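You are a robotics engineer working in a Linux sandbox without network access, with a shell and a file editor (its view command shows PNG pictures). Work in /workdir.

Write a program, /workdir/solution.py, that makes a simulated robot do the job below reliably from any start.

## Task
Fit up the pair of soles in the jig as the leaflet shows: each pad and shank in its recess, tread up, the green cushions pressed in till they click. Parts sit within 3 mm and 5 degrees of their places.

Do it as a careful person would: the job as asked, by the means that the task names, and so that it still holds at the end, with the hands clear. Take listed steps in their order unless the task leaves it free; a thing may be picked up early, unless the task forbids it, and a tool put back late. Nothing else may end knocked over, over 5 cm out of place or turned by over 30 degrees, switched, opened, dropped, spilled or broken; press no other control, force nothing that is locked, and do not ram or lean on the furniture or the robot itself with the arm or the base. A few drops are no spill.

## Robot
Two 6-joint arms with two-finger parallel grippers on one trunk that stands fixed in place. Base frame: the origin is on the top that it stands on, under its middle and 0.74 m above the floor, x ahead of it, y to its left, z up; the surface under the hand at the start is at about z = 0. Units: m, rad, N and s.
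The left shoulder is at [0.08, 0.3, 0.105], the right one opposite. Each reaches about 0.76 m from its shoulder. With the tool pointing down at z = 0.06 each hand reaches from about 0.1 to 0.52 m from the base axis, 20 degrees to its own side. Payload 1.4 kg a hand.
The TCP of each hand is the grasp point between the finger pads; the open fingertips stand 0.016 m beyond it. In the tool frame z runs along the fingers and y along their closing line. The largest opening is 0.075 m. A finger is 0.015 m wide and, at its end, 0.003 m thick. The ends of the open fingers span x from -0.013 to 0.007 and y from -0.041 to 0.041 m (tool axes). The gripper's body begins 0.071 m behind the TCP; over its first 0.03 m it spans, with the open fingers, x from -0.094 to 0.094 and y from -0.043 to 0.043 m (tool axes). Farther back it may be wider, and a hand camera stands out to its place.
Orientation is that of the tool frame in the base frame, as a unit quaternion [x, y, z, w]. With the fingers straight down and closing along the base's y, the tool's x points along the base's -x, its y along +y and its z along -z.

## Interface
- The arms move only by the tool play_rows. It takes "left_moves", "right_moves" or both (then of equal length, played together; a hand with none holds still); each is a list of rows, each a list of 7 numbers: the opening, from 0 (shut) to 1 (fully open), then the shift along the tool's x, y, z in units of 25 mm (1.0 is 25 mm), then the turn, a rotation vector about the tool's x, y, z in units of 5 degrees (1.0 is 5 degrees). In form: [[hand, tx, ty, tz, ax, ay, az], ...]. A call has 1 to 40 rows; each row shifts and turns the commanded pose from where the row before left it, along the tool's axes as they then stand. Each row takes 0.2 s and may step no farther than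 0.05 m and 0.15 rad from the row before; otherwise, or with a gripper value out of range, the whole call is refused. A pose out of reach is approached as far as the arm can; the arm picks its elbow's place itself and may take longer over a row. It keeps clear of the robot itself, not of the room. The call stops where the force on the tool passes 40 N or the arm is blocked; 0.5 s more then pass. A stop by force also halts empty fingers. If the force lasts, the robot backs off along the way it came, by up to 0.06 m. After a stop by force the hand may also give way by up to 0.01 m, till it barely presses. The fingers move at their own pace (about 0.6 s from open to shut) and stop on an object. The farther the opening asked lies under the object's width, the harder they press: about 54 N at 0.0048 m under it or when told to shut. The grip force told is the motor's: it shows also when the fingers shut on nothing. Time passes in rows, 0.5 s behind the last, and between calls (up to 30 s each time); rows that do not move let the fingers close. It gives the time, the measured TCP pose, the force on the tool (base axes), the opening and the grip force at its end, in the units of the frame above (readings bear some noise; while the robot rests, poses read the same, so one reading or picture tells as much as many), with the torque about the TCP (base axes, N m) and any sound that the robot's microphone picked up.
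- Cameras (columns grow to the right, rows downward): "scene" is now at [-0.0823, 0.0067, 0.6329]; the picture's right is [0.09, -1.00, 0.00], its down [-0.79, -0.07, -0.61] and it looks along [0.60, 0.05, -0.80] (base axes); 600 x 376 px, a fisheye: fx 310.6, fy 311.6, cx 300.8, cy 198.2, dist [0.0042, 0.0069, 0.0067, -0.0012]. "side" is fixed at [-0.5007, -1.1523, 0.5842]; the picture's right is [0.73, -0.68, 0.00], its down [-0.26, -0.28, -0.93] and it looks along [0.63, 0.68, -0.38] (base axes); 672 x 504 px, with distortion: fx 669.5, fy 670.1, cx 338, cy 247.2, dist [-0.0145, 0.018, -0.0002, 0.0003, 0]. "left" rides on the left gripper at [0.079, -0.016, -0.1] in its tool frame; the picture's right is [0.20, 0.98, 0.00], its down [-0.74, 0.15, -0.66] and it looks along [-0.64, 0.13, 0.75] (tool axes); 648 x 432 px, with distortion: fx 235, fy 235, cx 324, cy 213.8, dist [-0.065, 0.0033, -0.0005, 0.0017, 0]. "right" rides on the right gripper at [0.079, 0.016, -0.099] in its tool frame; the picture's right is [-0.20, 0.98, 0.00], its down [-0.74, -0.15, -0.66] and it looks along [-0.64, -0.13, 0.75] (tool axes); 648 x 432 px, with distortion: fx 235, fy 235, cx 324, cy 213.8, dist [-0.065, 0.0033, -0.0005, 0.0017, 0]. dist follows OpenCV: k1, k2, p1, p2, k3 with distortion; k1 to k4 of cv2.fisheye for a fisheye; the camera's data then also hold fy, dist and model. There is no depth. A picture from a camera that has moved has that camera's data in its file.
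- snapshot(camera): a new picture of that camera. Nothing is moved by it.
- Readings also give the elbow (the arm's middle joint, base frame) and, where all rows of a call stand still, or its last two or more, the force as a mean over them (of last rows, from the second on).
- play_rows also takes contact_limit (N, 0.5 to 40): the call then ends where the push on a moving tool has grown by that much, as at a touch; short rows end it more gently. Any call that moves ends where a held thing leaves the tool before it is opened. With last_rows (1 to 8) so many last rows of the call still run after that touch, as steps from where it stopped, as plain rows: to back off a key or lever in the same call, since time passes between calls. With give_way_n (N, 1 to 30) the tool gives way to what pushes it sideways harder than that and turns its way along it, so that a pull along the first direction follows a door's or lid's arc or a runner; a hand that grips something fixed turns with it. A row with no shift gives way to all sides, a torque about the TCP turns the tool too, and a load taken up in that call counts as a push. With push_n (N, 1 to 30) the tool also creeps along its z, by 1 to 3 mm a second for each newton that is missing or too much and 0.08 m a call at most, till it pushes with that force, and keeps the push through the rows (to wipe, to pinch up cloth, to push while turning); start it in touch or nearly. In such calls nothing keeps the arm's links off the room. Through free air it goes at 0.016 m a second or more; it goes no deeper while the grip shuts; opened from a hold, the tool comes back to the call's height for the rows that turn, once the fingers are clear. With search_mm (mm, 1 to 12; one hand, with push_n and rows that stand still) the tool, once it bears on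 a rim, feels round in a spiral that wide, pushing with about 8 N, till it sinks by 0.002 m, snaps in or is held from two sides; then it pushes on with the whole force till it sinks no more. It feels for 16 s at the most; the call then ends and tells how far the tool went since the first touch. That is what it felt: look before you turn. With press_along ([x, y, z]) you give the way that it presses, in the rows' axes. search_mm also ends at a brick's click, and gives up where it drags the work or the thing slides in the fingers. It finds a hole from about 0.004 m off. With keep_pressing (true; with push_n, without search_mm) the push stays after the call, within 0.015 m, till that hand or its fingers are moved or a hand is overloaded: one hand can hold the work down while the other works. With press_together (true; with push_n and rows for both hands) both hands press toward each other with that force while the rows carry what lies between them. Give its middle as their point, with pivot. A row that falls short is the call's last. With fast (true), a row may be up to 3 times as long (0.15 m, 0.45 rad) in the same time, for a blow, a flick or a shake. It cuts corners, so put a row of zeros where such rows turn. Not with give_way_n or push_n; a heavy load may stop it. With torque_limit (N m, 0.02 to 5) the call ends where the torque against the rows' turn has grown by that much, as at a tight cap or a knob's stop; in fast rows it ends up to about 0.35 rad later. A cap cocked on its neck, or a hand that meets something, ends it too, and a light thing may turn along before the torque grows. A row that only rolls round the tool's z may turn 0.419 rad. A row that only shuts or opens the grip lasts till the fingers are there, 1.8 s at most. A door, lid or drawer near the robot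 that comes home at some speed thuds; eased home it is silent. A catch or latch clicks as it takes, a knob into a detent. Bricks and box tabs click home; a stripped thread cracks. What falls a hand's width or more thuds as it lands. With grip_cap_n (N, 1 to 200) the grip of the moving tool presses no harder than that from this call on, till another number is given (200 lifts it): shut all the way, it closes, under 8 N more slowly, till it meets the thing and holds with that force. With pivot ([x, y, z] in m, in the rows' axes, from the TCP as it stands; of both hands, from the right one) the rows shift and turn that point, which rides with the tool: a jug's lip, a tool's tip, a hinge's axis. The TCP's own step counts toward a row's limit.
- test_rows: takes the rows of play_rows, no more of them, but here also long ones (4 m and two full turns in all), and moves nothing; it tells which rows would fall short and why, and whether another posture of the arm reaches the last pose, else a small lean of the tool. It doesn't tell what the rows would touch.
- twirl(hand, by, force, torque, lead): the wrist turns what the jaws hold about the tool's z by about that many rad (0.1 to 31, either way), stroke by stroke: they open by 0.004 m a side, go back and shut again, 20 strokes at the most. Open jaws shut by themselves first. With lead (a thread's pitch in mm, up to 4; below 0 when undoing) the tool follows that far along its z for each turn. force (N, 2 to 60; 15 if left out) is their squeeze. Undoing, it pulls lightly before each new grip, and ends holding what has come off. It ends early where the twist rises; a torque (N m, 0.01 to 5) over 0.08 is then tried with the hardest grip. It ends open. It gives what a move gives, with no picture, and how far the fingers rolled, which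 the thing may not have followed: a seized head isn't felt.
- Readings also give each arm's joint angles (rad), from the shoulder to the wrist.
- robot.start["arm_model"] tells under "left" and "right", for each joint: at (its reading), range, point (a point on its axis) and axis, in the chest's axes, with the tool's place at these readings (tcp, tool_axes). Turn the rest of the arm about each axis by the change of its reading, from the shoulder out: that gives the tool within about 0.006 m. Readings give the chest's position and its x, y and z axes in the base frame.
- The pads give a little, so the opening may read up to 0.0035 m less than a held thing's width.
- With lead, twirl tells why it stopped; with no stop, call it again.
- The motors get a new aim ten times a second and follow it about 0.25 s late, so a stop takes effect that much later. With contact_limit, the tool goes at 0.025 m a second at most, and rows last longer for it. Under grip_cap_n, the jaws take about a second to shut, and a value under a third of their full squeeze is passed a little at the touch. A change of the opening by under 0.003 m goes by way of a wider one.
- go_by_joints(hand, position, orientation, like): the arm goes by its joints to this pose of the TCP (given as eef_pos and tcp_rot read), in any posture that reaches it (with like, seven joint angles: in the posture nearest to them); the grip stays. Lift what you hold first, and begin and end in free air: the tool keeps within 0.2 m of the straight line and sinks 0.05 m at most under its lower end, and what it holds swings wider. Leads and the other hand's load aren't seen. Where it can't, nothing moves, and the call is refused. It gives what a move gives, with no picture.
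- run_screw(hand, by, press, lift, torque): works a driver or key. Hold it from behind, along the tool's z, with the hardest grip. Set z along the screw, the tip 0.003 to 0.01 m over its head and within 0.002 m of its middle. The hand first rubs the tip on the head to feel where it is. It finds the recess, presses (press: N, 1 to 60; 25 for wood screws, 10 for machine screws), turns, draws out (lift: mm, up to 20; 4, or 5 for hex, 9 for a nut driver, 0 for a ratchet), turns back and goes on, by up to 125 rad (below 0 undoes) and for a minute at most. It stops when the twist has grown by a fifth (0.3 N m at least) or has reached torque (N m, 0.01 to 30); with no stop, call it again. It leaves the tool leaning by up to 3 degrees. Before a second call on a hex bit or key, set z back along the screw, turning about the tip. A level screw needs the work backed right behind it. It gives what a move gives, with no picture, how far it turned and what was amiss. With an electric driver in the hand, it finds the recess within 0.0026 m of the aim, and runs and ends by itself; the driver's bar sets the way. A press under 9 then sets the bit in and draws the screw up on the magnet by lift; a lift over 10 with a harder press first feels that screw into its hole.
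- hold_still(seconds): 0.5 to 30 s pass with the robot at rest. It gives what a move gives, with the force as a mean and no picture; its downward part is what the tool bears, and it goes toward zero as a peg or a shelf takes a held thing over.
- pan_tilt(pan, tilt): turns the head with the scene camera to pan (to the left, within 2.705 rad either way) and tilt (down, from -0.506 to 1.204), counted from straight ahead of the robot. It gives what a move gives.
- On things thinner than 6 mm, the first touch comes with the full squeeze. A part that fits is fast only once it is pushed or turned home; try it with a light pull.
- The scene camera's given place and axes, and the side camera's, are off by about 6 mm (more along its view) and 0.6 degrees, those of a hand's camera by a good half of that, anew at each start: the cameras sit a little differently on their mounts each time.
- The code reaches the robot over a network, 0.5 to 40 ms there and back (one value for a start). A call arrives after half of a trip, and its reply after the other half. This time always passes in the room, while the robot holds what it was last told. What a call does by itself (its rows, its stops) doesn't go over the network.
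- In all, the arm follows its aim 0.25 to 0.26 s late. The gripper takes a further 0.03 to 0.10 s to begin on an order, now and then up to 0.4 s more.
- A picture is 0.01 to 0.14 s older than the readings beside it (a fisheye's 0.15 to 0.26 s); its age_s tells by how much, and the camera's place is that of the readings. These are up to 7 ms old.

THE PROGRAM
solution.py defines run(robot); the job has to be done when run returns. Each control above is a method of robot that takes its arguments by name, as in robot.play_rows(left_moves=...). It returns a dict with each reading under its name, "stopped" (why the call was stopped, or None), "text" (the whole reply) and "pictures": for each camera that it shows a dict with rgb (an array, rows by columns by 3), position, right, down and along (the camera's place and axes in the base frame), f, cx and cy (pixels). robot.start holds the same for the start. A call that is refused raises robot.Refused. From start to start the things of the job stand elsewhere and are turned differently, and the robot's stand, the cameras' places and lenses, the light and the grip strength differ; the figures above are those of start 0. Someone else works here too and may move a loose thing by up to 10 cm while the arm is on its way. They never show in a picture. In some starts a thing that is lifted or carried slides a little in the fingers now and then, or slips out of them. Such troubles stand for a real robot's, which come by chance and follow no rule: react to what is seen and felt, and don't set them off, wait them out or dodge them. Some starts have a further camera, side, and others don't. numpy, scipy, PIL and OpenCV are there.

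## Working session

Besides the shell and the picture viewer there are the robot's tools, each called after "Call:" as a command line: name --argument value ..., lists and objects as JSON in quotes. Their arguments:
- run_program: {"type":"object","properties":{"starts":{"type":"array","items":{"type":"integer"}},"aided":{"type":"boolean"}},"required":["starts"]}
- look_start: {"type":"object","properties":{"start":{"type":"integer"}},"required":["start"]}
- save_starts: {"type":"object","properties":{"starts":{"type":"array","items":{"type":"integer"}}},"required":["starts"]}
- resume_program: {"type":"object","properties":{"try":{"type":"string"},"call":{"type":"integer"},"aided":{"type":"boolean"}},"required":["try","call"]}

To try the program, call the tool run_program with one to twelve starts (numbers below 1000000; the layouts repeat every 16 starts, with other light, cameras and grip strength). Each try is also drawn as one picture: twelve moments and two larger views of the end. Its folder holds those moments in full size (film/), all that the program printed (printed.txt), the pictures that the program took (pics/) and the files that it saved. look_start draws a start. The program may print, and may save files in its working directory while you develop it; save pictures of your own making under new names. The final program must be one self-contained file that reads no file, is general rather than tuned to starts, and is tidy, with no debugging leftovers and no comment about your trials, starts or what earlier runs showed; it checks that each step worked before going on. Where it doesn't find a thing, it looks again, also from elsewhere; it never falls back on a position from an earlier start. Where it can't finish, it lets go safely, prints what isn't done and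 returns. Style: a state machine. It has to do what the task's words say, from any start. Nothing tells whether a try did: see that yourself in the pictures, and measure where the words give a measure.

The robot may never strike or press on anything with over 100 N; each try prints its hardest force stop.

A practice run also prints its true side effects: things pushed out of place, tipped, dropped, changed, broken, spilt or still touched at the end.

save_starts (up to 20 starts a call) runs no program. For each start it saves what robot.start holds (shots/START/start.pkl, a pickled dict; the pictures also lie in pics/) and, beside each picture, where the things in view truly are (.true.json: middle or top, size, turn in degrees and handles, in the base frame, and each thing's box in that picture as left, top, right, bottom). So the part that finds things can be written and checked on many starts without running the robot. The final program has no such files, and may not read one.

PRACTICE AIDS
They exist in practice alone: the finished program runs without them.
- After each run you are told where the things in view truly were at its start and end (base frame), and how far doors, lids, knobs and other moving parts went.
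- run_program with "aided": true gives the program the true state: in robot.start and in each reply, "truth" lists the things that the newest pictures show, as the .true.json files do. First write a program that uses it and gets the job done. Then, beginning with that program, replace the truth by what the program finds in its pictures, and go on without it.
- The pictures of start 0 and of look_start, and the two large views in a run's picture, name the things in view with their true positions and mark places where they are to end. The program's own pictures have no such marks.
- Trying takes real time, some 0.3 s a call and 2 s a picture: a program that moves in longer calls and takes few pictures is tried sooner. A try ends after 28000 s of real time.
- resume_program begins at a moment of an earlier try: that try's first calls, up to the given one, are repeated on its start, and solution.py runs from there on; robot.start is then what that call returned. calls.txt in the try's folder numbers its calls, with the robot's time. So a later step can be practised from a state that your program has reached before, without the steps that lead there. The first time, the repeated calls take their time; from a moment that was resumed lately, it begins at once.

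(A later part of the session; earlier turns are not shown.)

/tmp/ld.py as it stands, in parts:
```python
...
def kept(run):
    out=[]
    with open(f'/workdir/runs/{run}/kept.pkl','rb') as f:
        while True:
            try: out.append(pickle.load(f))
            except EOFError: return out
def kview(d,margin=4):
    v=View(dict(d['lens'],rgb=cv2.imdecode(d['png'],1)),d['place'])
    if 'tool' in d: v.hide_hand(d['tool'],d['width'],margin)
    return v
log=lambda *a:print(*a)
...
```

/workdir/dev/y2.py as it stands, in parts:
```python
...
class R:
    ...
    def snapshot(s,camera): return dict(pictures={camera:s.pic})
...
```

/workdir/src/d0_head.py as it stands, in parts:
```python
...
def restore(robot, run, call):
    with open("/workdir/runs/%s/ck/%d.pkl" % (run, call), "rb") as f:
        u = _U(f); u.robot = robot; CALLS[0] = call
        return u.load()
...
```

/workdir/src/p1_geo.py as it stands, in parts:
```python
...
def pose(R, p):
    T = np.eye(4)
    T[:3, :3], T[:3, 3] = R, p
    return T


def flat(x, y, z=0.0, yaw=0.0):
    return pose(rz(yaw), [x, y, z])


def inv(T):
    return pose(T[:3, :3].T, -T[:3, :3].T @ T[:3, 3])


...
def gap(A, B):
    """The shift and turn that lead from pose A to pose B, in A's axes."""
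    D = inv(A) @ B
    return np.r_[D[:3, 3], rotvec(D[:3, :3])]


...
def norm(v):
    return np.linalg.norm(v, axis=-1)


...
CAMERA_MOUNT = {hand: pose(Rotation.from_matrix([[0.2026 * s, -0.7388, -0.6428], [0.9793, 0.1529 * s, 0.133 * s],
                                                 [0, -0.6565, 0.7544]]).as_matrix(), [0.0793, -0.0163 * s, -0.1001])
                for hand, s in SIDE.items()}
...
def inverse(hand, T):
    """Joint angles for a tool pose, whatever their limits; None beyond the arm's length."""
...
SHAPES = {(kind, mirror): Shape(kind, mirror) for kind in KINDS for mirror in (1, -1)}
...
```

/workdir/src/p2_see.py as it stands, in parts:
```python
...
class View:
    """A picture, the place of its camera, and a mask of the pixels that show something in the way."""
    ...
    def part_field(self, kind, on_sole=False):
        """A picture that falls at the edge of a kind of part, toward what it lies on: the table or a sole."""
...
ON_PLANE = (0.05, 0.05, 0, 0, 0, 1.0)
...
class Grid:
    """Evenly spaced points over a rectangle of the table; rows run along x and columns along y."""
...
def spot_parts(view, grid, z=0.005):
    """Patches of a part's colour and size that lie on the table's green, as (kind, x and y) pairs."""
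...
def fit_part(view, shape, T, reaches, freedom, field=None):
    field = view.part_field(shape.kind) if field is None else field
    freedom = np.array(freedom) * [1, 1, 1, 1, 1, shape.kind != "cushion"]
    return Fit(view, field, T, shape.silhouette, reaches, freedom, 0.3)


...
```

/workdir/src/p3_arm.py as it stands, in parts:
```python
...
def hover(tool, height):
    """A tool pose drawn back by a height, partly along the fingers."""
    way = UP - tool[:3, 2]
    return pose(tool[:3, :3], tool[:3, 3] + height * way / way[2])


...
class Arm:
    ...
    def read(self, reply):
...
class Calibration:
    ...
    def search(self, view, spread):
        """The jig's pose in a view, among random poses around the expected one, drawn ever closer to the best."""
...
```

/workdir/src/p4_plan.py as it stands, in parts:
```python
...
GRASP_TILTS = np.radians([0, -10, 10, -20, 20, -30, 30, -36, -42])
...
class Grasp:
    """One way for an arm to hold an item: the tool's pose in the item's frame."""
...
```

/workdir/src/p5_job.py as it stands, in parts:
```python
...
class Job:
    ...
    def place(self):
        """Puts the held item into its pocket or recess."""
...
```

```bash
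cd /workdir; cat > solution.py <<'E'
import numpy as np
from scipy.spatial.transform import Rotation
def show(tag, r):
    t = [x for x in r.get("truth", []) if "right toe pad" in x["name"]]
    print(tag, r.get("clock"), r.get("left_eef_pos"), r.get("left_gripper_width"), r.get("left_finger_force"), [(x["centre"], x["yaw"], x.get("tilt")) for x in t])
def run(robot):
    show("start", robot.start)
    R = Rotation.from_quat(robot.start["left_tcp_rot"]).as_matrix()
    def row(o, dz): return [o, *map(float, R.T @ [0, 0, dz] / 0.025), 0, 0, 0]
    for cap in (12, 20, 30, 40):
        show("grip %d" % cap, robot.play_rows(left_moves=[row(0.0, 0)], grip_cap_n=cap))
        show("hold", robot.hold_still(seconds=0.5))
    show("grip", robot.play_rows(left_moves=[row(0.0, 0)], grip_cap_n=200))
    show("lift", robot.play_rows(left_moves=[row(0.0, 0.015)] * 3))
    show("snap", robot.snapshot(camera="left"))
E
```

```text
(no output)
```

Call:
resume_program --try "040_start234" --call 731 --aided true

```text
start 234: the program ran to its end; ended at 1002 s after 11 calls; force stops 0; side effects: none; picture: runs/043_start234/film.png
truly, at the start (base frame, m): right midsole middle [0.374, 0.128, 0.012], turned -85.0 degrees; heel pad middle [0.288, -0.399, 0.006], turned 148.0 degrees; shank middle [0.273, 0.28, 0.005], turned -55.0 degrees; right outer pad middle [0.189, -0.347, 0.006], turned -123.0 degrees; right inner pad middle [0.366, 0.287, 0.006], turned -7.0 degrees; right toe pad middle [0.636, 0.183, 0.006], turned -73.0 degrees; left midsole middle [0.405, -0.267, 0.012], turned 79.0 degrees; heel pad middle [0.53, 0.375, 0.006], turned -112.0 degrees; shank middle [0.404, -0.424, 0.005], turned 100.0 degrees; left outer pad middle [0.14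, 0.129, 0.006], turned 63.0 degrees; left inner pad middle [0.502, -0.411, 0.006], turned -5.0 degrees; left toe pad middle [0.377, -0.56, 0.006], turned 99.0 degrees; heel cushion middle [0.179, 0.232, 0.005], turned 47.0 degrees; heel cushion middle [0.107, -0.431, 0.005], turned -105.0 degrees; leaflet middle [0.658, -0.187, 0.133], turned -91.0 degrees
truly, at the end (base frame, m): right midsole middle [0.369, -0.015, 0.022], turned -90.0 degrees; heel pad middle [0.288, -0.399, 0.006], turned 148.0 degrees; shank middle [0.356, -0.008, 0.035], turned -90.0 degrees; right outer pad middle [0.416, 0.009, 0.036], turned -92.0 degrees; right inner pad middle [0.427, -0.039, 0.036], turned -91.0 degrees; right toe pad middle [0.663, 0.134, 0.006], turned -106.0 degrees; left midsole middle [0.37, -0.125, 0.022], turned -90.0 degrees; heel pad middle [0.53, 0.375, 0.006], turned -112.0 degrees; shank middle [0.358, -0.131, 0.035], turned -91.0 degrees; left outer pad middle [0.14, 0.129, 0.006], turned 63.0 degrees; left inner pad middle [0.502, -0.411, 0.006], turned -5.0 degrees; left toe pad middle [0.377, -0.56, 0.006], turned 99.0 degrees; heel cushion middle [0.309, -0.012, 0.035], turned 47.0 degrees; heel cushion middle [0.31, -0.128, 0.035], turned -116.0 degrees; leaflet middle [0.658, -0.187, 0.133], turned -91.0 degrees; heel clamp plate middle [0.185, -0.98, 0.015], turned -90.0 degrees
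start 989.8 [0.6369, 0.1872, 0.0145] 0.0545 0.0 [([0.636, 0.183, 0.006], -73.0, 0)]
grip 12 992.7 [0.6371, 0.1871, 0.0144] 0.0223 8.9 [([0.657, 0.165, 0.006], -63.0, 0)]
hold 993.7 [0.6371, 0.187, 0.0144] 0.0223 8.9 [([0.657, 0.165, 0.006], -63.0, 0)]
grip 20 994.4 [0.6369, 0.187, 0.0144] 0.0219 18.3 [([0.657, 0.165, 0.006], -63.0, 0)]
hold 995.4 [0.637, 0.1869, 0.0144] 0.0219 18.3 [([0.657, 0.165, 0.006], -63.0, 0)]
grip 30 996.6 [0.6371, 0.1869, 0.0144] 0.0215 28.7 [([0.657, 0.165, 0.006], -63.0, 0)]
hold 997.6 [0.6372, 0.1869, 0.0144] 0.0215 28.5 [([0.657, 0.165, 0.006], -63.0, 0)]
grip 40 998.9 [0.6371, 0.187, 0.0144] 0.0216 38.4 [([0.657, 0.165, 0.006], -63.0, 0)]
hold 999.9 [0.6371, 0.187, 0.0144] 0.0216 38.7 [([0.657, 0.165, 0.006], -63.0, 0)]
grip 1000.6 [0.6371, 0.187, 0.0144] 0.0213 48.8 [([0.657, 0.165, 0.006], -63.0, 0)]
lift 1001.8 [0.6388, 0.1877, 0.0313] 0.0 35.1 [([0.663, 0.134, 0.006], -106.0, 0)]
snap None None None None [([0.663, 0.134, 0.006], -106.0, 0)]
```

```bash
cd /workdir; cp solution_040.py solution.py
```

```text
(no output)
```

```bash
cd /workdir; cat > solution.py <<'E'
import numpy as np
from scipy.spatial.transform import Rotation
def show(tag, r):
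    t = [x for x in r.get("truth", []) if "right toe pad" in x["name"]]
    print(tag, r.get("clock"), r.get("left_eef_pos"), r.get("left_gripper_width"), r.get("left_finger_force"), [(x["centre"], x["yaw"], x.get("tilt")) for x in t])
def run(robot):
    show("start", robot.start)
    R = Rotation.from_quat(robot.start["left_tcp_rot"]).as_matrix()
    def row(o, d): return [o, *map(float, R.T @ np.array(d) / 0.025), 0, 0, 0]
    o = 0.0545 / 0.075
    p = np.array(robot.start["left_eef_pos"]); goal = p + [0.0052, -0.0016, -0.0024]
    for k in range(8):
        r = robot.play_rows(left_moves=[row(o, 0.8 * (goal - p))]); p = np.array(r["left_eef_pos"])
        if np.abs(goal - p).max() < 0.0008: break
    show("moved", r)
    show("snap", robot.snapshot(camera="left"))
    show("grip", robot.play_rows(left_moves=[row(0.0, [0, 0, 0])]))
    show("lift", robot.play_rows(left_moves=[row(0.0, [0, 0, 0.015])] * 3))
    show("snap", robot.snapshot(camera="left"))
E
```

```text
(no output)
```

Call:
resume_program --try "040_start234" --call 731 --aided true

```text
start 234: the program ran to its end; ended at 995 s after 8 calls; force stops 0; side effects: toe pad right is still touched; picture: runs/044_start234/film.png
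truly, at the start (base frame, m): right midsole middle [0.374, 0.128, 0.012], turned -85.0 degrees; heel pad middle [0.288, -0.399, 0.006], turned 148.0 degrees; shank middle [0.273, 0.28, 0.005], turned -55.0 degrees; right outer pad middle [0.189, -0.347, 0.006], turned -123.0 degrees; right inner pad middle [0.366, 0.287, 0.006], turned -7.0 degrees; right toe pad middle [0.636, 0.183, 0.006], turned -73.0 degrees; left midsole middle [0.405, -0.267, 0.012], turned 79.0 degrees; heel pad middle [0.53, 0.375, 0.006], turned -112.0 degrees; shank middle [0.404, -0.424, 0.005], turned 100.0 degrees; left outer pad middle [0.14, 0.129, 0.006], turned 63.0 degrees; left inner pad middle [0.502, -0.411, 0.006], turned -5.0 degrees; left toe pad middle [0.377, -0.56, 0.006], turned 99.0 degrees; heel cushion middle [0.179, 0.232, 0.005], turned 47.0 degrees; heel cushion middle [0.107, -0.431, 0.005], turned -105.0 degrees; leaflet middle [0.658, -0.187, 0.133], turned -91.0 degrees
truly, at the end (base frame, m): right midsole middle [0.369, -0.015, 0.022], turned -90.0 degrees; heel pad middle [0.288, -0.399, 0.006], turned 148.0 degrees; shank middle [0.356, -0.008, 0.035], turned -90.0 degrees; right outer pad middle [0.416, 0.009, 0.036], turned -92.0 degrees; right inner pad middle [0.427, -0.039, 0.036], turned -91.0 degrees; right toe pad middle [0.639, 0.182, 0.03], turned -60.0 degrees; left midsole middle [0.37, -0.125, 0.022], turned -90.0 degrees; heel pad middle [0.53, 0.375, 0.006], turned -112.0 degrees; shank middle [0.358, -0.131, 0.035], turned -91.0 degrees; left outer pad middle [0.14, 0.129, 0.006], turned 63.0 degrees; left inner pad middle [0.502, -0.411, 0.006], turned -5.0 degrees; left toe pad middle [0.377, -0.56, 0.006], turned 99.0 degrees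; heel cushion middle [0.309, -0.012, 0.035], turned 47.0 degrees; heel cushion middle [0.31, -0.128, 0.035], turned -116.0 degrees; leaflet middle [0.658, -0.187, 0.133], turned -91.0 degrees; heel clamp plate middle [0.185, -0.98, 0.015], turned -90.0 degrees
start 989.8 [0.6369, 0.1872, 0.0145] 0.0545 0.0 [([0.636, 0.183, 0.006], -73.0, 0)]
moved 992.6 [0.6427, 0.186, 0.0121] 0.0545 0.1 [([0.636, 0.183, 0.006], -73.0, 0)]
snap None None None None [([0.636, 0.183, 0.006], -73.0, 0)]
grip 993.6 [0.642, 0.1858, 0.0109] 0.033 49.6 [([0.639, 0.182, 0.006], -60.0, 1)]
lift 994.7 [0.6448, 0.1857, 0.0372] 0.033 50.4 [([0.64, 0.182, 0.031], -60.0, 1)]
snap None None None None [([0.639, 0.182, 0.03], -60.0, 1)]
```

```bash
cd /workdir; cp solution_040.py solution.py; ls -d runs/03[0-9]* | tr '\n' ' '; ls runs/036_start200; grep -n "pick\|fetch" runs/036_start200/log.txt | head -20
```

```text
runs/030_start80 runs/030_start83 runs/030_start84 runs/030_start85 runs/030_start87 runs/030_start91 runs/030_start92 runs/030_start93 runs/030_start94 runs/030_start99 runs/031_start100 runs/031_start102 runs/031_start103 runs/031_start104 runs/031_start105 runs/031_start106 runs/031_start108 runs/031_start109 runs/031_start111 runs/031_start113 runs/031_start114 runs/031_start115 runs/032_start116 runs/032_start117 runs/032_start119 runs/032_start120 runs/032_start122 runs/032_start124 runs/032_start125 runs/032_start128 runs/032_start129 runs/032_start131 runs/033_start131 runs/034_start200 runs/034_start201 runs/034_start202 runs/034_start203 runs/034_start204 runs/034_start205 runs/034_start206 runs/034_start207 runs/034_start208 runs/034_start209 runs/034_start210 runs/034_start211 runs/035_start200 runs/036_start200 runs/036_start206 runs/036_start212 runs/036_start213 runs/036_start214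 runs/036_start215 runs/036_start220 runs/036_start221 runs/036_start222 runs/036_start223 runs/037_start206 runs/038_start206 runs/039_start206 calls.txt
ck
film
film.png
kept.pkl
log.txt
moves.pkl
pics
printed.txt
solution.py
141:[ 192.2] CK 110 pick left midsole
143:[ 200.1]    pic 30 pick
148:[ 205.6]    pic 31 pick
159:[ 223.7] CK 138 pick left midsole
161:[ 232.9]    pic 33 pick
166:[ 238.4]    pic 34 pick
186:[ 276.7] CK 175 pick right midsole
188:[ 282.9]    pic 39 pick
193:[ 288.3]    pic 40 pick
213:[ 314.9] CK 207 pick right shank
215:[ 323.4]    pic 45 pick
220:[ 328.8]    pic 46 pick
231:[ 349.2] CK 235 pick right shank
233:[ 356.0]    pic 48 pick
238:[ 361.1]    pic 49 pick
269:[ 410.3] CK 283 pick left shank
271:[ 420.6]    pic 55 pick
276:[ 426.1]    pic 56 pick
287:[ 445.0] CK 311 pick left shank
289:[ 452.4]    pic 58 pick
```

```bash
cd /workdir/dev; cat > w53.py <<'E'
from ld import *
import re
out=[]
for path in sys.argv[2:]:
    run=path.split('/')[-1]
    if not os.path.exists(path+'/kept.pkl'): continue
    K=kept(run); L=open(path+'/log.txt').read().split('\n')
    for i,l in enumerate(L):
        m=re.search(r'CK (\d+) (pick|fetch) (.*)',l)
        if not m or 'midsole' in l: continue
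        pic=None
        for l2 in L[i+1:]:
            if ' CK ' in l2: break
            m2=re.search(r'pic (\d+)',l2)
            if m2: pic=int(m2.group(1)); break
        if pic is None: continue
        try: job,_=restore(None,run,int(m.group(1)))
        except Exception as e: continue
        t=job.thing
        if not t.on_table: continue
        d=K[pic]; v=kview(d); field=v.part_field(t.kind)
        a=fit_part(v,t.shape,t.pose,(8,6,4,2,2),ON_PLANE,field)
        if a.support<0.5: continue
        b=fit_part(v,t.shape,a.pose,(3,2,2),(0.05,0.05,0.02,0,0,1.0),field)
        c=fit_part(v,t.shape,a.pose,(3,2,2),(0.05,0.05,0.002,0,0,1.0),field)
        eye=v.place[:3,3]-a.pose[:3,3]
        tr=[x for x in d.get('truth') or [] if t.kind.split()[-1] in x['name']]
        tr=min(tr,key=lambda x:norm(np.array(x['centre'][:2])-t.xy))['centre'] if tr else None
        out.append(dict(run=run,pic=pic,state=m.group(2),kind=t.kind,eye=eye,before=t.pose,a=a.pose,b=b.pose,c=c.pose,sa=a.support,sb=b.support,sc=c.support,seen=a.seen,tool=d['tool'],hand=d['hand'],truth=tr,
          tilt=job.grasp.tilt if m.group(2)=='pick' else None,target=job.target if m.group(2)=='pick' else None,sz=np.sqrt(np.linalg.inv(b.information[np.ix_([0,1,2],[0,1,2])]+1e-3*np.eye(3))[2,2])))
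    pickle.dump(out,open(sys.argv[1],'wb'))
E
(OMP_NUM_THREADS=1 timeout 500 python w53.py z1.pkl ../runs/036_* ../runs/030_start8* &
OMP_NUM_THREADS=1 timeout 500 python w53.py z2.pkl ../runs/032_* ../runs/031_start10* ; wait); cat > w54.py <<'E'
import pickle,numpy as np
D=pickle.load(open('z1.pkl','rb'))+pickle.load(open('z2.pkl','rb')); print(len(D))
for d in D: d['low']=np.hypot(*d['eye'][:2])/d['eye'][2]; d['z']=d['b'][2,3]*1000; d['zc']=d['c'][2,3]*1000
for kind in sorted({d['kind'] for d in D}):
    for lo,hi in ((0,0.6),(0.6,0.9),(0.9,1.3),(1.3,9)):
        S=[d for d in D if d['kind']==kind and lo<=d['low']<hi]
        if S:
            z=np.array([d['z'] for d in S]); zc=np.array([d['zc'] for d in S])
            print(f"{kind:10} low {lo}-{hi} n={len(S):3} z {z.mean():5.1f}±{z.std():4.1f} [{z.min():5.1f},{z.max():5.1f}]  zc {zc.mean():5.1f}±{zc.std():4.1f} sup {np.mean([d['sa'] for d in S]):.2f}->{np.mean([d['sb'] for d in S]):.2f} sz {1000*np.mean([d['sz'] for d in S]):.2f}")
E
python w54.py
```

```text
697
cushion    low 0-0.6 n= 63 z  -2.4± 0.8 [ -4.7,  0.0]  zc  -1.7± 0.6 sup 0.86->0.92 sz 1.00
cushion    low 0.6-0.9 n=  8 z  -2.6± 0.6 [ -3.4, -1.5]  zc  -2.1± 0.5 sup 0.83->0.94 sz 0.86
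cushion    low 0.9-1.3 n= 12 z  -2.6± 0.6 [ -3.8, -1.3]  zc  -2.0± 0.4 sup 0.81->0.92 sz 0.80
cushion    low 1.3-9 n=  5 z  -3.9± 0.7 [ -4.8, -3.0]  zc  -2.9± 0.4 sup 0.66->0.87 sz 0.75
heel pad   low 0-0.6 n= 90 z  -0.9± 0.7 [ -4.8,  0.6]  zc  -0.8± 0.7 sup 0.90->0.93 sz 0.51
heel pad   low 0.6-0.9 n= 19 z  -0.7± 0.6 [ -2.0,  0.8]  zc  -0.7± 0.6 sup 0.88->0.90 sz 0.47
heel pad   low 0.9-1.3 n= 10 z  -0.8± 0.4 [ -1.4, -0.1]  zc  -0.8± 0.4 sup 0.84->0.87 sz 0.44
heel pad   low 1.3-9 n=  1 z  -0.4± 0.0 [ -0.4, -0.4]  zc  -0.4± 0.0 sup 0.86->0.86 sz 0.39
inner pad  low 0-0.6 n= 70 z   0.7± 0.8 [ -1.7,  3.6]  zc   0.6± 0.7 sup 0.90->0.93 sz 0.56
inner pad  low 0.6-0.9 n= 21 z   0.6± 1.2 [ -2.9,  3.6]  zc   0.5± 1.1 sup 0.87->0.90 sz 0.55
inner pad  low 0.9-1.3 n= 21 z   0.1± 0.7 [ -1.3,  1.3]  zc   0.1± 0.7 sup 0.87->0.89 sz 0.44
inner pad  low 1.3-9 n= 16 z   1.1± 1.1 [ -1.2,  2.6]  zc   1.1± 1.0 sup 0.80->0.93 sz 0.34
outer pad  low 0-0.6 n= 81 z  -1.3± 0.8 [ -3.0,  0.6]  zc  -1.1± 0.7 sup 0.86->0.90 sz 0.61
outer pad  low 0.6-0.9 n= 12 z  -1.4± 0.4 [ -2.0, -0.9]  zc  -1.2± 0.3 sup 0.82->0.86 sz 0.64
outer pad  low 0.9-1.3 n= 13 z  -1.3± 1.1 [ -3.5,  0.3]  zc  -1.1± 0.9 sup 0.80->0.86 sz 0.57
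outer pad  low 1.3-9 n=  4 z   0.5± 0.5 [ -0.3,  1.1]  zc   0.5± 0.5 sup 0.85->0.87 sz 0.37
shank      low 0-0.6 n= 85 z  -1.1± 1.7 [-11.3,  0.6]  zc  -0.8± 1.0 sup 0.89->0.92 sz 0.77
shank      low 0.6-0.9 n= 12 z  -0.5± 0.5 [ -1.4,  0.3]  zc  -0.4± 0.4 sup 0.90->0.91 sz 0.72
shank      low 0.9-1.3 n= 18 z  -0.2± 0.8 [ -2.0,  1.4]  zc  -0.2± 0.8 sup 0.86->0.89 sz 0.59
shank      low 1.3-9 n= 10 z   0.1± 1.0 [ -2.0,  1.5]  zc   0.1± 0.9 sup 0.89->0.92 sz 0.50
toe pad    low 0-0.6 n= 68 z   0.6± 0.8 [ -0.6,  4.5]  zc   0.5± 0.6 sup 0.92->0.94 sz 0.67
toe pad    low 0.6-0.9 n= 20 z  -0.1± 1.2 [ -4.6,  1.5]  zc   0.0± 0.7 sup 0.89->0.90 sz 0.60
toe pad    low 0.9-1.3 n= 26 z  -0.5± 1.0 [ -2.0,  2.5]  zc  -0.4± 0.9 sup 0.84->0.86 sz 0.51
toe pad    low 1.3-9 n= 12 z  -0.4± 1.2 [ -1.8,  2.0]  zc  -0.3± 1.1 sup 0.82->0.87 sz 0.39
```

```bash
cd /workdir/dev; cat > w55.py <<'E'
from ld import *
import json
rows=[]
for f in sorted(glob.glob('../runs/040_start235/pics/*_left.json')+glob.glob('../runs/040_start235/pics/*_right.json'),key=lambda f:int(f.split('/')[-1].split('_')[0])):
    d=json.load(open(f)); n=f.split('/')[-1][:-5]
    if int(n.split('_')[0])<450: continue
    if abs(d['position'][1])<0.17: continue
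    d['rgb']=cv2.imread(f[:-4]+'png')[...,::-1].copy(); v=View(d)
    sp=[xy for k,xy in spot_parts(v,Grid(v.place[:2,3]-0.22,v.place[:2,3]+0.22,0.003)) if k=='outer pad']
    print(n,v.place[:3,3],sp)
E
python w55.py
```

```text
503_left [0.2435 0.3779 0.1928] []
509_left [0.174  0.385  0.1525] []
515_left [0.1773 0.3867 0.1488] []
536_left [0.2135 0.2466 0.1928] []
542_left [0.1504 0.3107 0.1653] []
547_left [0.1523 0.3109 0.1618] []
564_left [0.2514 0.1929 0.1957] []
571_left [0.1746 0.2265 0.1405] []
577_left [0.1765 0.2225 0.1364] []
610_left [0.5636 0.2356 0.2009] [array([0.6058, 0.2751])]
616_left [0.5286 0.3849 0.0949] [array([0.6061, 0.2636])]
634_left [0.5628 0.235  0.1999] [array([0.6071, 0.2764])]
640_left [0.6123 0.2681 0.1835] [array([0.5994, 0.2728])]
645_left [0.6123 0.2679 0.1823] [array([0.592 , 0.2813])]
711_right [ 0.2863 -0.2753  0.199 ] [array([ 0.337 , -0.3599])]
717_right [ 0.2604 -0.3695  0.1396] [array([ 0.3417, -0.3587])]
723_right [ 0.2634 -0.3709  0.1361] [array([ 0.3424, -0.3606])]
756_right [ 0.2734 -0.3399  0.1906] [array([ 0.3368, -0.359 ])]
762_right [ 0.3192 -0.2808  0.1563] [array([ 0.3386, -0.3609])]
767_right [ 0.3236 -0.2821  0.1508] [array([ 0.3422, -0.3846])]
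796_left [ 0.1748 -0.2089  0.1668] [array([ 0.2365, -0.1538])]
802_left [ 0.1787 -0.2084  0.1589] [array([ 0.2513, -0.1383])]
810_left [0.3763 0.1794 0.1683] []
815_left [0.378  0.1786 0.147 ] []
835_left [0.5021 0.4142 0.2034] []
841_left [0.4265 0.3778 0.1534] []
847_left [0.429  0.3794 0.1477] []
864_left [0.3525 0.3026 0.1882] []
909_left [0.303  0.4262 0.1886] []
915_left [0.3435 0.5005 0.1798] []
920_left [0.3432 0.5035 0.1755] []
958_right [ 0.4386 -0.3796  0.1953] []
964_right [ 0.348  -0.3988  0.1543] []
969_right [ 0.348  -0.4012  0.1523] []
1002_right [ 0.2756 -0.4177  0.19  ] []
1008_right [ 0.2688 -0.3554  0.1242] []
1014_right [ 0.2719 -0.3575  0.1186] []
```

```bash
cd /workdir; python3 - <<'E'
import cv2,numpy as np,glob
ims=[cv2.imread(f'runs/040_start235/pics/{n}_left.png') for n in (610,616,634,640)]
cv2.imwrite('v/a235.png',np.vstack([np.hstack(ims[:2]),np.hstack(ims[2:])]))
E
awk '$1>=560 && $1<=600' runs/040_start235/calls.txt | tr '\n' ';'; cd dev; python - <<'E'
import pickle,numpy as np
D=pickle.load(open('z1.pkl','rb'))+pickle.load(open('z2.pkl','rb'))
for d in D:
    if d['tilt'] is not None and d['tilt']<-0.4:
        print(d['run'],d['pic'],d['kind'],round(np.degrees(d['tilt'])),'direct' if d['target'][2,3]>0.005 else 'carry','z %.1f zc %.1f'%(d['b'][2,3]*1000,d['c'][2,3]*1000),'shift %.1f'%(1000*np.linalg.norm((d['c']-d['a'])[:2,3])),'sup %.2f %.2f'%(d['sa'],d['sc']))
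E
```

```text
560 788.7 s go_by_joints;561 788.8 s snapshot;562 793.1 s test_rows;563 799.1 s play_rows;564 799.8 s go_by_joints;565 799.8 s test_rows;566 800.9 s play_rows;567 801.0 s snapshot;568 802.4 s play_rows;569 803.2 s play_rows;570 803.9 s play_rows;571 804.6 s play_rows;572 805.6 s play_rows;573 806.3 s play_rows;574 807.0 s play_rows;575 807.8 s play_rows;576 808.5 s play_rows;577 809.6 s play_rows;578 811.1 s play_rows;579 811.2 s test_rows;580 812.9 s play_rows;581 813.3 s test_rows;582 818.9 s play_rows;583 819.6 s go_by_joints;584 819.6 s snapshot;585 824.9 s test_rows;586 827.6 s play_rows;587 828.4 s go_by_joints;588 828.4 s test_rows;589 829.5 s play_rows;590 829.5 s snapshot;591 831.1 s play_rows;592 831.8 s play_rows;593 833.2 s play_rows;594 834.8 s play_rows;595 834.8 s snapshot;596 834.9 s test_rows;597 836.2 s play_rows;598 836.4 s test_rows;599 844.9 s play_rows;600 849.6 s play_rows;036_start206 78 toe pad -30 carry z 2.0 zc 1.9 shift 2.1 sup 0.80 0.91
036_start206 95 outer pad -36 carry z 0.2 zc 0.2 shift 0.3 sup 0.86 0.86
036_start206 129 inner pad -30 carry z 1.1 zc 1.0 shift 1.1 sup 0.86 0.90
036_start212 42 shank -30 carry z 0.0 zc 0.0 shift 0.0 sup 0.94 0.94
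036_start212 52 shank -30 carry z 1.4 zc 1.2 shift 1.5 sup 0.82 0.86
036_start212 114 toe pad -30 carry z 0.7 zc 0.6 shift 0.5 sup 0.81 0.82
036_start212 128 inner pad -42 carry z 1.5 zc 1.5 shift 2.7 sup 0.79 0.94
036_start212 130 inner pad -42 carry z 2.5 zc 2.4 shift 4.5 sup 0.58 0.95
036_start212 132 inner pad -42 carry z 1.7 zc 1.7 shift 3.1 sup 0.71 0.96
036_start212 144 inner pad -42 carry z 2.6 zc 2.5 shift 3.9 sup 0.66 0.95
036_start212 146 inner pad -42 carry z 2.3 zc 2.2 shift 4.1 sup 0.65 0.95
036_start212 150 inner pad -30 carry z 1.9 zc 1.8 shift 2.1 sup 0.79 0.93
036_start212 152 inner pad -30 carry z 2.6 zc 2.4 shift 2.7 sup 0.72 0.95
036_start212 154 inner pad -42 carry z 0.8 zc 0.8 shift 1.3 sup 0.83 0.86
036_start215 111 toe pad -36 carry z -1.0 zc -0.9 shift 1.2 sup 0.81 0.84
036_start215 131 toe pad -30 carry z -0.3 zc -0.3 shift 0.3 sup 0.90 0.90
036_start220 56 shank -30 carry z 1.2 zc 1.1 shift 1.3 sup 0.89 0.94
036_start220 66 cushion -30 carry z -2.4 zc -1.8 shift 1.9 sup 0.82 0.88
036_start221 100 inner pad -30 carry z 1.3 zc 1.2 shift 1.3 sup 0.85 0.92
036_start222 79 toe pad -30 carry z 1.6 zc 1.5 shift 1.7 sup 0.83 0.91
036_start222 96 outer pad -36 carry z 1.1 zc 1.0 shift 1.5 sup 0.80 0.85
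036_start222 130 inner pad -30 carry z 0.7 zc 0.7 shift 0.8 sup 0.87 0.90
036_start223 54 shank -30 carry z 0.8 zc 0.7 shift 0.9 sup 0.89 0.91
030_start80 112 inner pad -30 carry z 0.1 zc 0.1 shift 0.0 sup 0.87 0.87
030_start84 51 shank -30 carry z -1.1 zc -1.1 shift 1.3 sup 0.90 0.94
030_start84 104 toe pad -30 carry z -1.6 zc -1.4 shift 1.1 sup 0.78 0.84
030_start84 117 inner pad -42 carry z -0.1 zc -0.0 shift 0.1 sup 0.93 0.93
030_start87 107 toe pad -36 carry z -1.8 zc -1.7 shift 2.3 sup 0.74 0.82
030_start87 125 toe pad -30 carry z 0.5 zc 0.5 shift 0.6 sup 0.88 0.88
032_start116 42 shank -30 carry z 0.2 zc 0.1 shift 0.2 sup 0.93 0.93
032_start116 51 shank -30 carry z 1.0 zc 0.9 shift 1.1 sup 0.89 0.92
032_start116 104 toe pad -30 carry z -0.1 zc -0.1 shift 0.1 sup 0.81 0.81
032_start116 119 inner pad -42 carry z 0.7 zc 0.7 shift 1.1 sup 0.90 0.94
032_start119 107 toe pad -36 carry z -1.3 zc -1.1 shift 1.5 sup 0.78 0.82
032_start119 125 toe pad -30 carry z 0.1 zc 0.1 shift 0.1 sup 0.89 0.89
032_start120 129 outer pad -30 direct z -0.3 zc -0.2 shift 0.3 sup 0.88 0.88
032_start122 104 toe pad -42 carry z -1.0 zc -0.9 shift 1.1 sup 0.81 0.83
032_start122 107 toe pad -30 direct z -0.2 zc -0.1 shift 0.1 sup 0.87 0.87
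032_start124 55 shank -36 carry z 0.7 zc 0.7 shift 0.9 sup 0.90 0.93
032_start124 64 cushion -30 carry z -2.0 zc -1.6 shift 1.8 sup 0.80 0.87
032_start125 44 shank -36 carry z -0.6 zc -0.6 shift 0.8 sup 0.91 0.92
032_start125 48 shank -36 carry z -2.0 zc -1.8 shift 2.7 sup 0.80 0.92
032_start125 105 inner pad -30 carry z -0.7 zc -0.6 shift 0.7 sup 0.90 0.92
032_start128 95 inner pad -30 carry z 0.0 zc 0.0 shift 0.0 sup 0.87 0.87
032_start131 83 outer pad -42 carry z 1.0 zc 0.9 shift 1.4 sup 0.84 0.89
031_start100 42 shank -30 carry z 1.5 zc 1.4 shift 1.7 sup 0.86 0.92
031_start100 51 shank -30 carry z 0.4 zc 0.3 shift 0.4 sup 0.86 0.86
031_start100 106 inner pad -42 carry z 1.2 zc 1.1 shift 1.9 sup 0.86 0.94
031_start100 110 inner pad -42 carry z -1.2 zc -1.2 shift 2.0 sup 0.85 0.92
031_start100 115 toe pad -30 carry z -2.0 zc -1.8 shift 1.4 sup 0.75 0.84
031_start100 139 inner pad -42 carry z -0.5 zc -0.5 shift 0.8 sup 0.91 0.93
031_start102 70 cushion -30 carry z -4.8 zc -3.4 shift 4.2 sup 0.61 0.84
031_start102 80 cushion -30 carry z -3.0 zc -2.4 shift 3.0 sup 0.75 0.88
031_start103 112 toe pad -36 carry z -1.4 zc -1.3 shift 1.7 sup 0.79 0.85
031_start103 136 toe pad -30 carry z -0.5 zc -0.4 shift 0.5 sup 0.89 0.90
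031_start104 67 cushion -30 carry z -3.3 zc -2.6 shift 3.0 sup 0.73 0.90
031_start104 107 heel pad -36 carry z -0.4 zc -0.4 shift 0.4 sup 0.86 0.86
031_start105 83 inner pad -30 carry z 1.2 zc 1.2 shift 1.3 sup 0.87 0.93
031_start106 90 toe pad -42 carry z -1.4 zc -1.3 shift 1.6 sup 0.79 0.85
031_start106 93 toe pad -30 direct z -1.9 zc -1.5 shift 1.2 sup 0.81 0.86
031_start108 55 shank -36 carry z -0.6 zc -0.6 shift 0.9 sup 0.93 0.95
031_start108 64 cushion -30 carry z -3.8 zc -2.8 shift 3.3 sup 0.70 0.87
031_start109 104 inner pad -30 carry z 0.6 zc 0.6 shift 0.7 sup 0.89 0.90
```

View /workdir/v/a235.png

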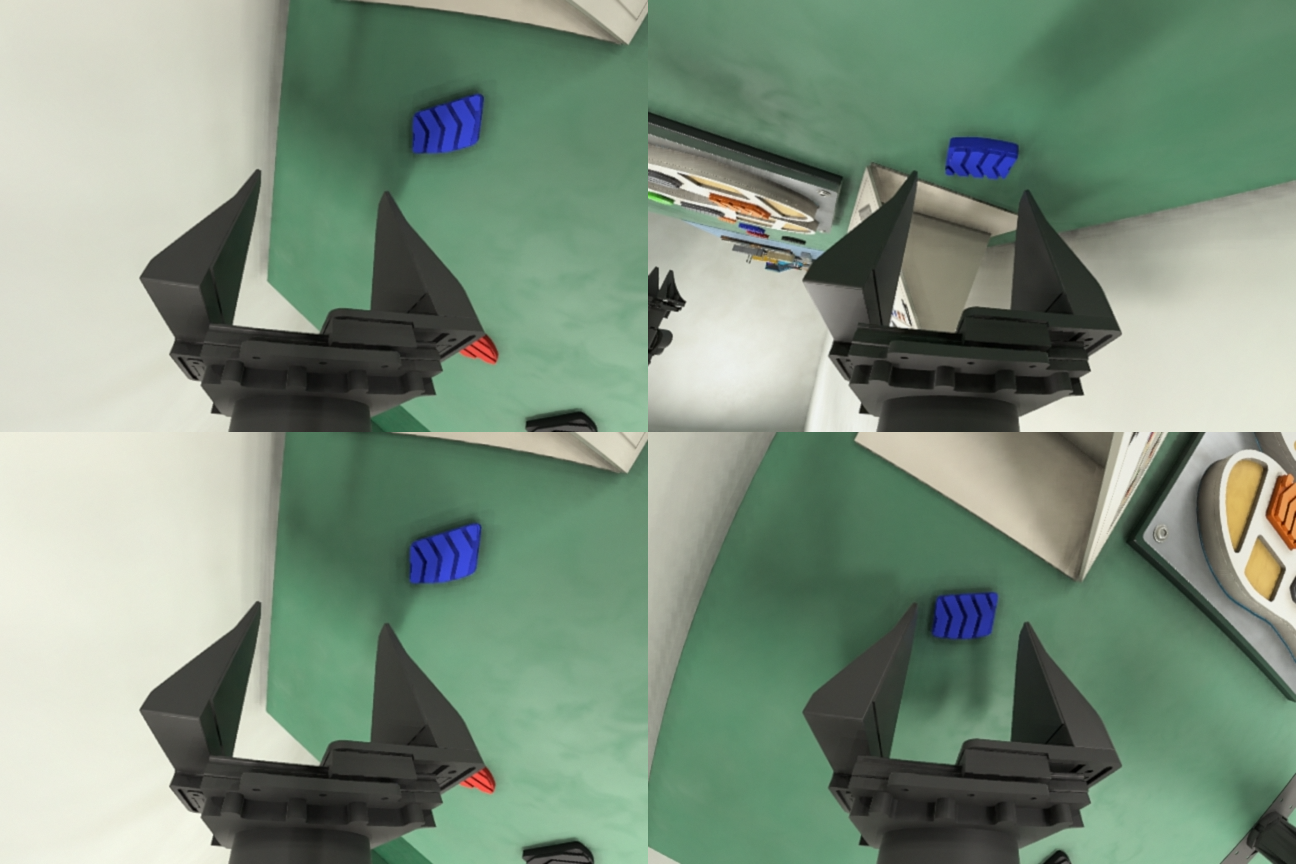

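```bash
cd /workdir/dev; cat > w56.py <<'E'
from ld import *
import json
sh=SHAPES['outer pad',1]; Tt=flat(0.598,0.269,0,np.radians(126))
for n,w in (('040_start235/pics/616_left',0.0647),('040_start235/pics/640_left',0.0647)):
    d=json.load(open(f'../runs/{n}.json')); d['rgb']=cv2.imread(f'../runs/{n}.png')[...,::-1].copy()
    v=View(d); field=v.part_field('outer pad')
    best=None
    for dx,dy,dz in itertools.product((-0.008,0,0.008),(-0.008,0,0.008),(-0.012,-0.006,0,0.006)):
        f=fit_part(v,sh,flat(dx,dy,dz)@Tt,(12,8,6,4,2,2),(0.02,0.02,0.02,0.03,0.03,0.1),field)
        if best is None or f.support>best.support: best=f
    cam=Tt@inv(best.pose)@v.place
    tool=cam@inv(CAMERA_MOUNT['left'])
    print(n,best.support,'cam',cam[:3,3],'read',v.place[:3,3],'tool',tool[:3,3],Rotation.from_matrix(tool[:3,:3]).as_quat())
    print('  joints',inverse('left',v.place@inv(CAMERA_MOUNT['left'])))
    class A: pass
    opts=[]
    for tilt in GRASP_TILTS:
        for grip in sh.grips+sh.rough_grips:
            for flip in (0,np.pi):
                g=Grasp(None,sh,grip,flip,tilt,0.02); e=gap(hover(Tt@g.tool,0.035),tool); opts.append((norm(e[3:]),np.degrees(tilt),g.rough,g.width,tool[:3,3]-hover(Tt@g.tool,0.035)[:3,3],e,inverse('left',Tt@g.tool)))
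    print('  ',min(opts,key=lambda o:o[0]))
E
python w56.py
```

```text
040_start235/pics/616_left 0.8805896291279679 cam [0.5277 0.3919 0.0957] read [0.5286 0.3849 0.0949] tool [0.5865 0.2875 0.0486] [ 0.5383  0.8017 -0.1518  0.2107]
  joints [ 0.0456  1.0434  0.5727  1.3109 -0.4858  1.1624]
   (np.float64(0.01888239640205433), np.float64(-29.999999999999996), False, np.float64(0.04470277141543459), array([-0.0064,  0.0052, -0.0075]), array([ 0.01  , -0.004 ,  0.0028,  0.0188, -0.0015, -0.0005]), array([ 0.0295,  1.0952,  0.5818,  1.2623, -0.4863,  1.1572]))
040_start235/pics/640_left 0.9785802666059246 cam [0.6116 0.2633 0.185 ] read [0.6123 0.2681 0.1835] tool [0.5927 0.2748 0.0582] [ 0.7984 -0.5419  0.224   0.1367]
  joints [ 0.1859  0.9149  0.957   1.1203 -0.514  -1.8119]
   (np.float64(0.026745955840708168), np.float64(29.999999999999996), False, np.float64(0.04470277141543459), array([-0.0028, -0.0014,  0.0028]), array([ 0.0016,  0.0031, -0.0023,  0.0173,  0.0071,  0.0191]), array([ 0.1601,  0.9827,  0.9705,  1.0561, -0.5081, -1.8378]))
```

```bash
cd /workdir; cp -r src src_bak10; cd dev; cat ed.py; grep -n "def refit" -A8 ../src/p5_job.py; grep -n "planned" ../src/p5_job.py; grep -n "return min(options, key=lambda option: option\[0\])\[1:\] if options" -B6 -A2 ../src/p4_plan.py; grep -n "NEARLY_ON_PLANE =\|^ON_PLANE\|^IN_SPACE\|^MOST_" ../src/p*.py; cat t_home.py
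```

```text
def sub(p,a,b):
    p='/workdir/src/'+p; s=open(p).read(); assert s.count(a)==1,(p,a,s.count(a)); open(p,'w').write(s.replace(a,b))
def between(p,a,b,new):
    p='/workdir/src/'+p; s=open(p).read(); assert s.count(a)==1,(p,a,s.count(a)); i=s.index(a); j=s.index(b,i) if b else len(s); open(p,'w').write(s[:i]+new+s[j:])
G,S,A,P,J='p1_geo.py','p2_see.py','p3_arm.py','p4_plan.py','p5_job.py'
168:    def refit(self, view, thing, reaches):
169-        if thing.kind == "midsole":
170-            return fit_midsole(view, thing.shape.mirror, thing.pose, (12,) + reaches, IN_SPACE)
171-        field = view.part_field(thing.kind, not thing.on_table and self.held is None)
172-        return fit_part(view, thing.shape, thing.pose, reaches, ON_PLANE, field)
173-
174-    def matches(self, view, thing):
175-        """Shapes and fits of what looks like a thing in a view, the likeliest first."""
176-        if thing.shape is not None:
494:        arm.opening, planned = 0.0, thing.xy
498:        tool = flat(*(thing.xy - planned), -0.001 * min(thing.pushes, 4)) @ tool
174-            grasp = min(first[:8], key=lambda g: g.strain(T, relief) + at_start[g])
175-            cost = grasp.strain(T, relief) + at_start[grasp] + onward
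176-            if np.isfinite(cost):
177-                options.append((cost, grasp, T))
178-        if len(options) == 80:
179-            break
180:    return min(options, key=lambda option: option[0])[1:] if options else (None, None)
181-
182-
../src/p2_see.py:178:ON_PLANE = (0.05, 0.05, 0, 0, 0, 1.0)
../src/p2_see.py:179:IN_SPACE = (0.02, 0.02, 0.02, 0.1, 0.1, 0.1)
../src/p5_job.py:4:NEARLY_ON_PLANE = (0.005, 0.005, 0.001, 0.002, 0.002, 0.02)
../src/p5_job.py:10:MOST_SETBACKS, MOST_SURVEYS, MOST_STEPS = 40, 12, 550
from setup import *
import ld
ld.log=lambda *a:None
for s in map(int,sys.argv[1:]):
    job=setup(s)
    for thing in list(job.loose):
        if min(norm(thing.xy-b[:2]) for b in list(BASE.values())+[np.zeros(3)])>0.25: continue
        job.thing=thing; keepl=job.loose; home=thing.pose
        if thing.kind!='midsole': job.loose=[t for t in job.loose if t.kind!='midsole']
        R=job.relief(); job.loose=keepl; G=grasps(job.arms,thing); txt=''
        for m in range(6):
            ok=[(g.strain(thing.pose,R),g) for g in G]; ok=[o for o in ok if np.isfinite(o[0])]
            if ok: b=min(ok,key=lambda o:o[0]); txt+=' OK n=%d %s %.1f'%(len(ok),b[1].arm.hand,b[0]); break
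            try: arm,tool,shift=plan_push(job.arms,thing,R); thing.pose=flat(*(0.7*shift))@thing.pose; txt+=' push %s %s'%(arm.hand,shift[:2].round(3))
            except Setback: txt+=' FAIL'; break
        if 'push' in txt or 'FAIL' in txt or len(ok)<8: print(s,thing.shape.name,home[:2,3],txt,flush=True)
        thing.pose=home
```

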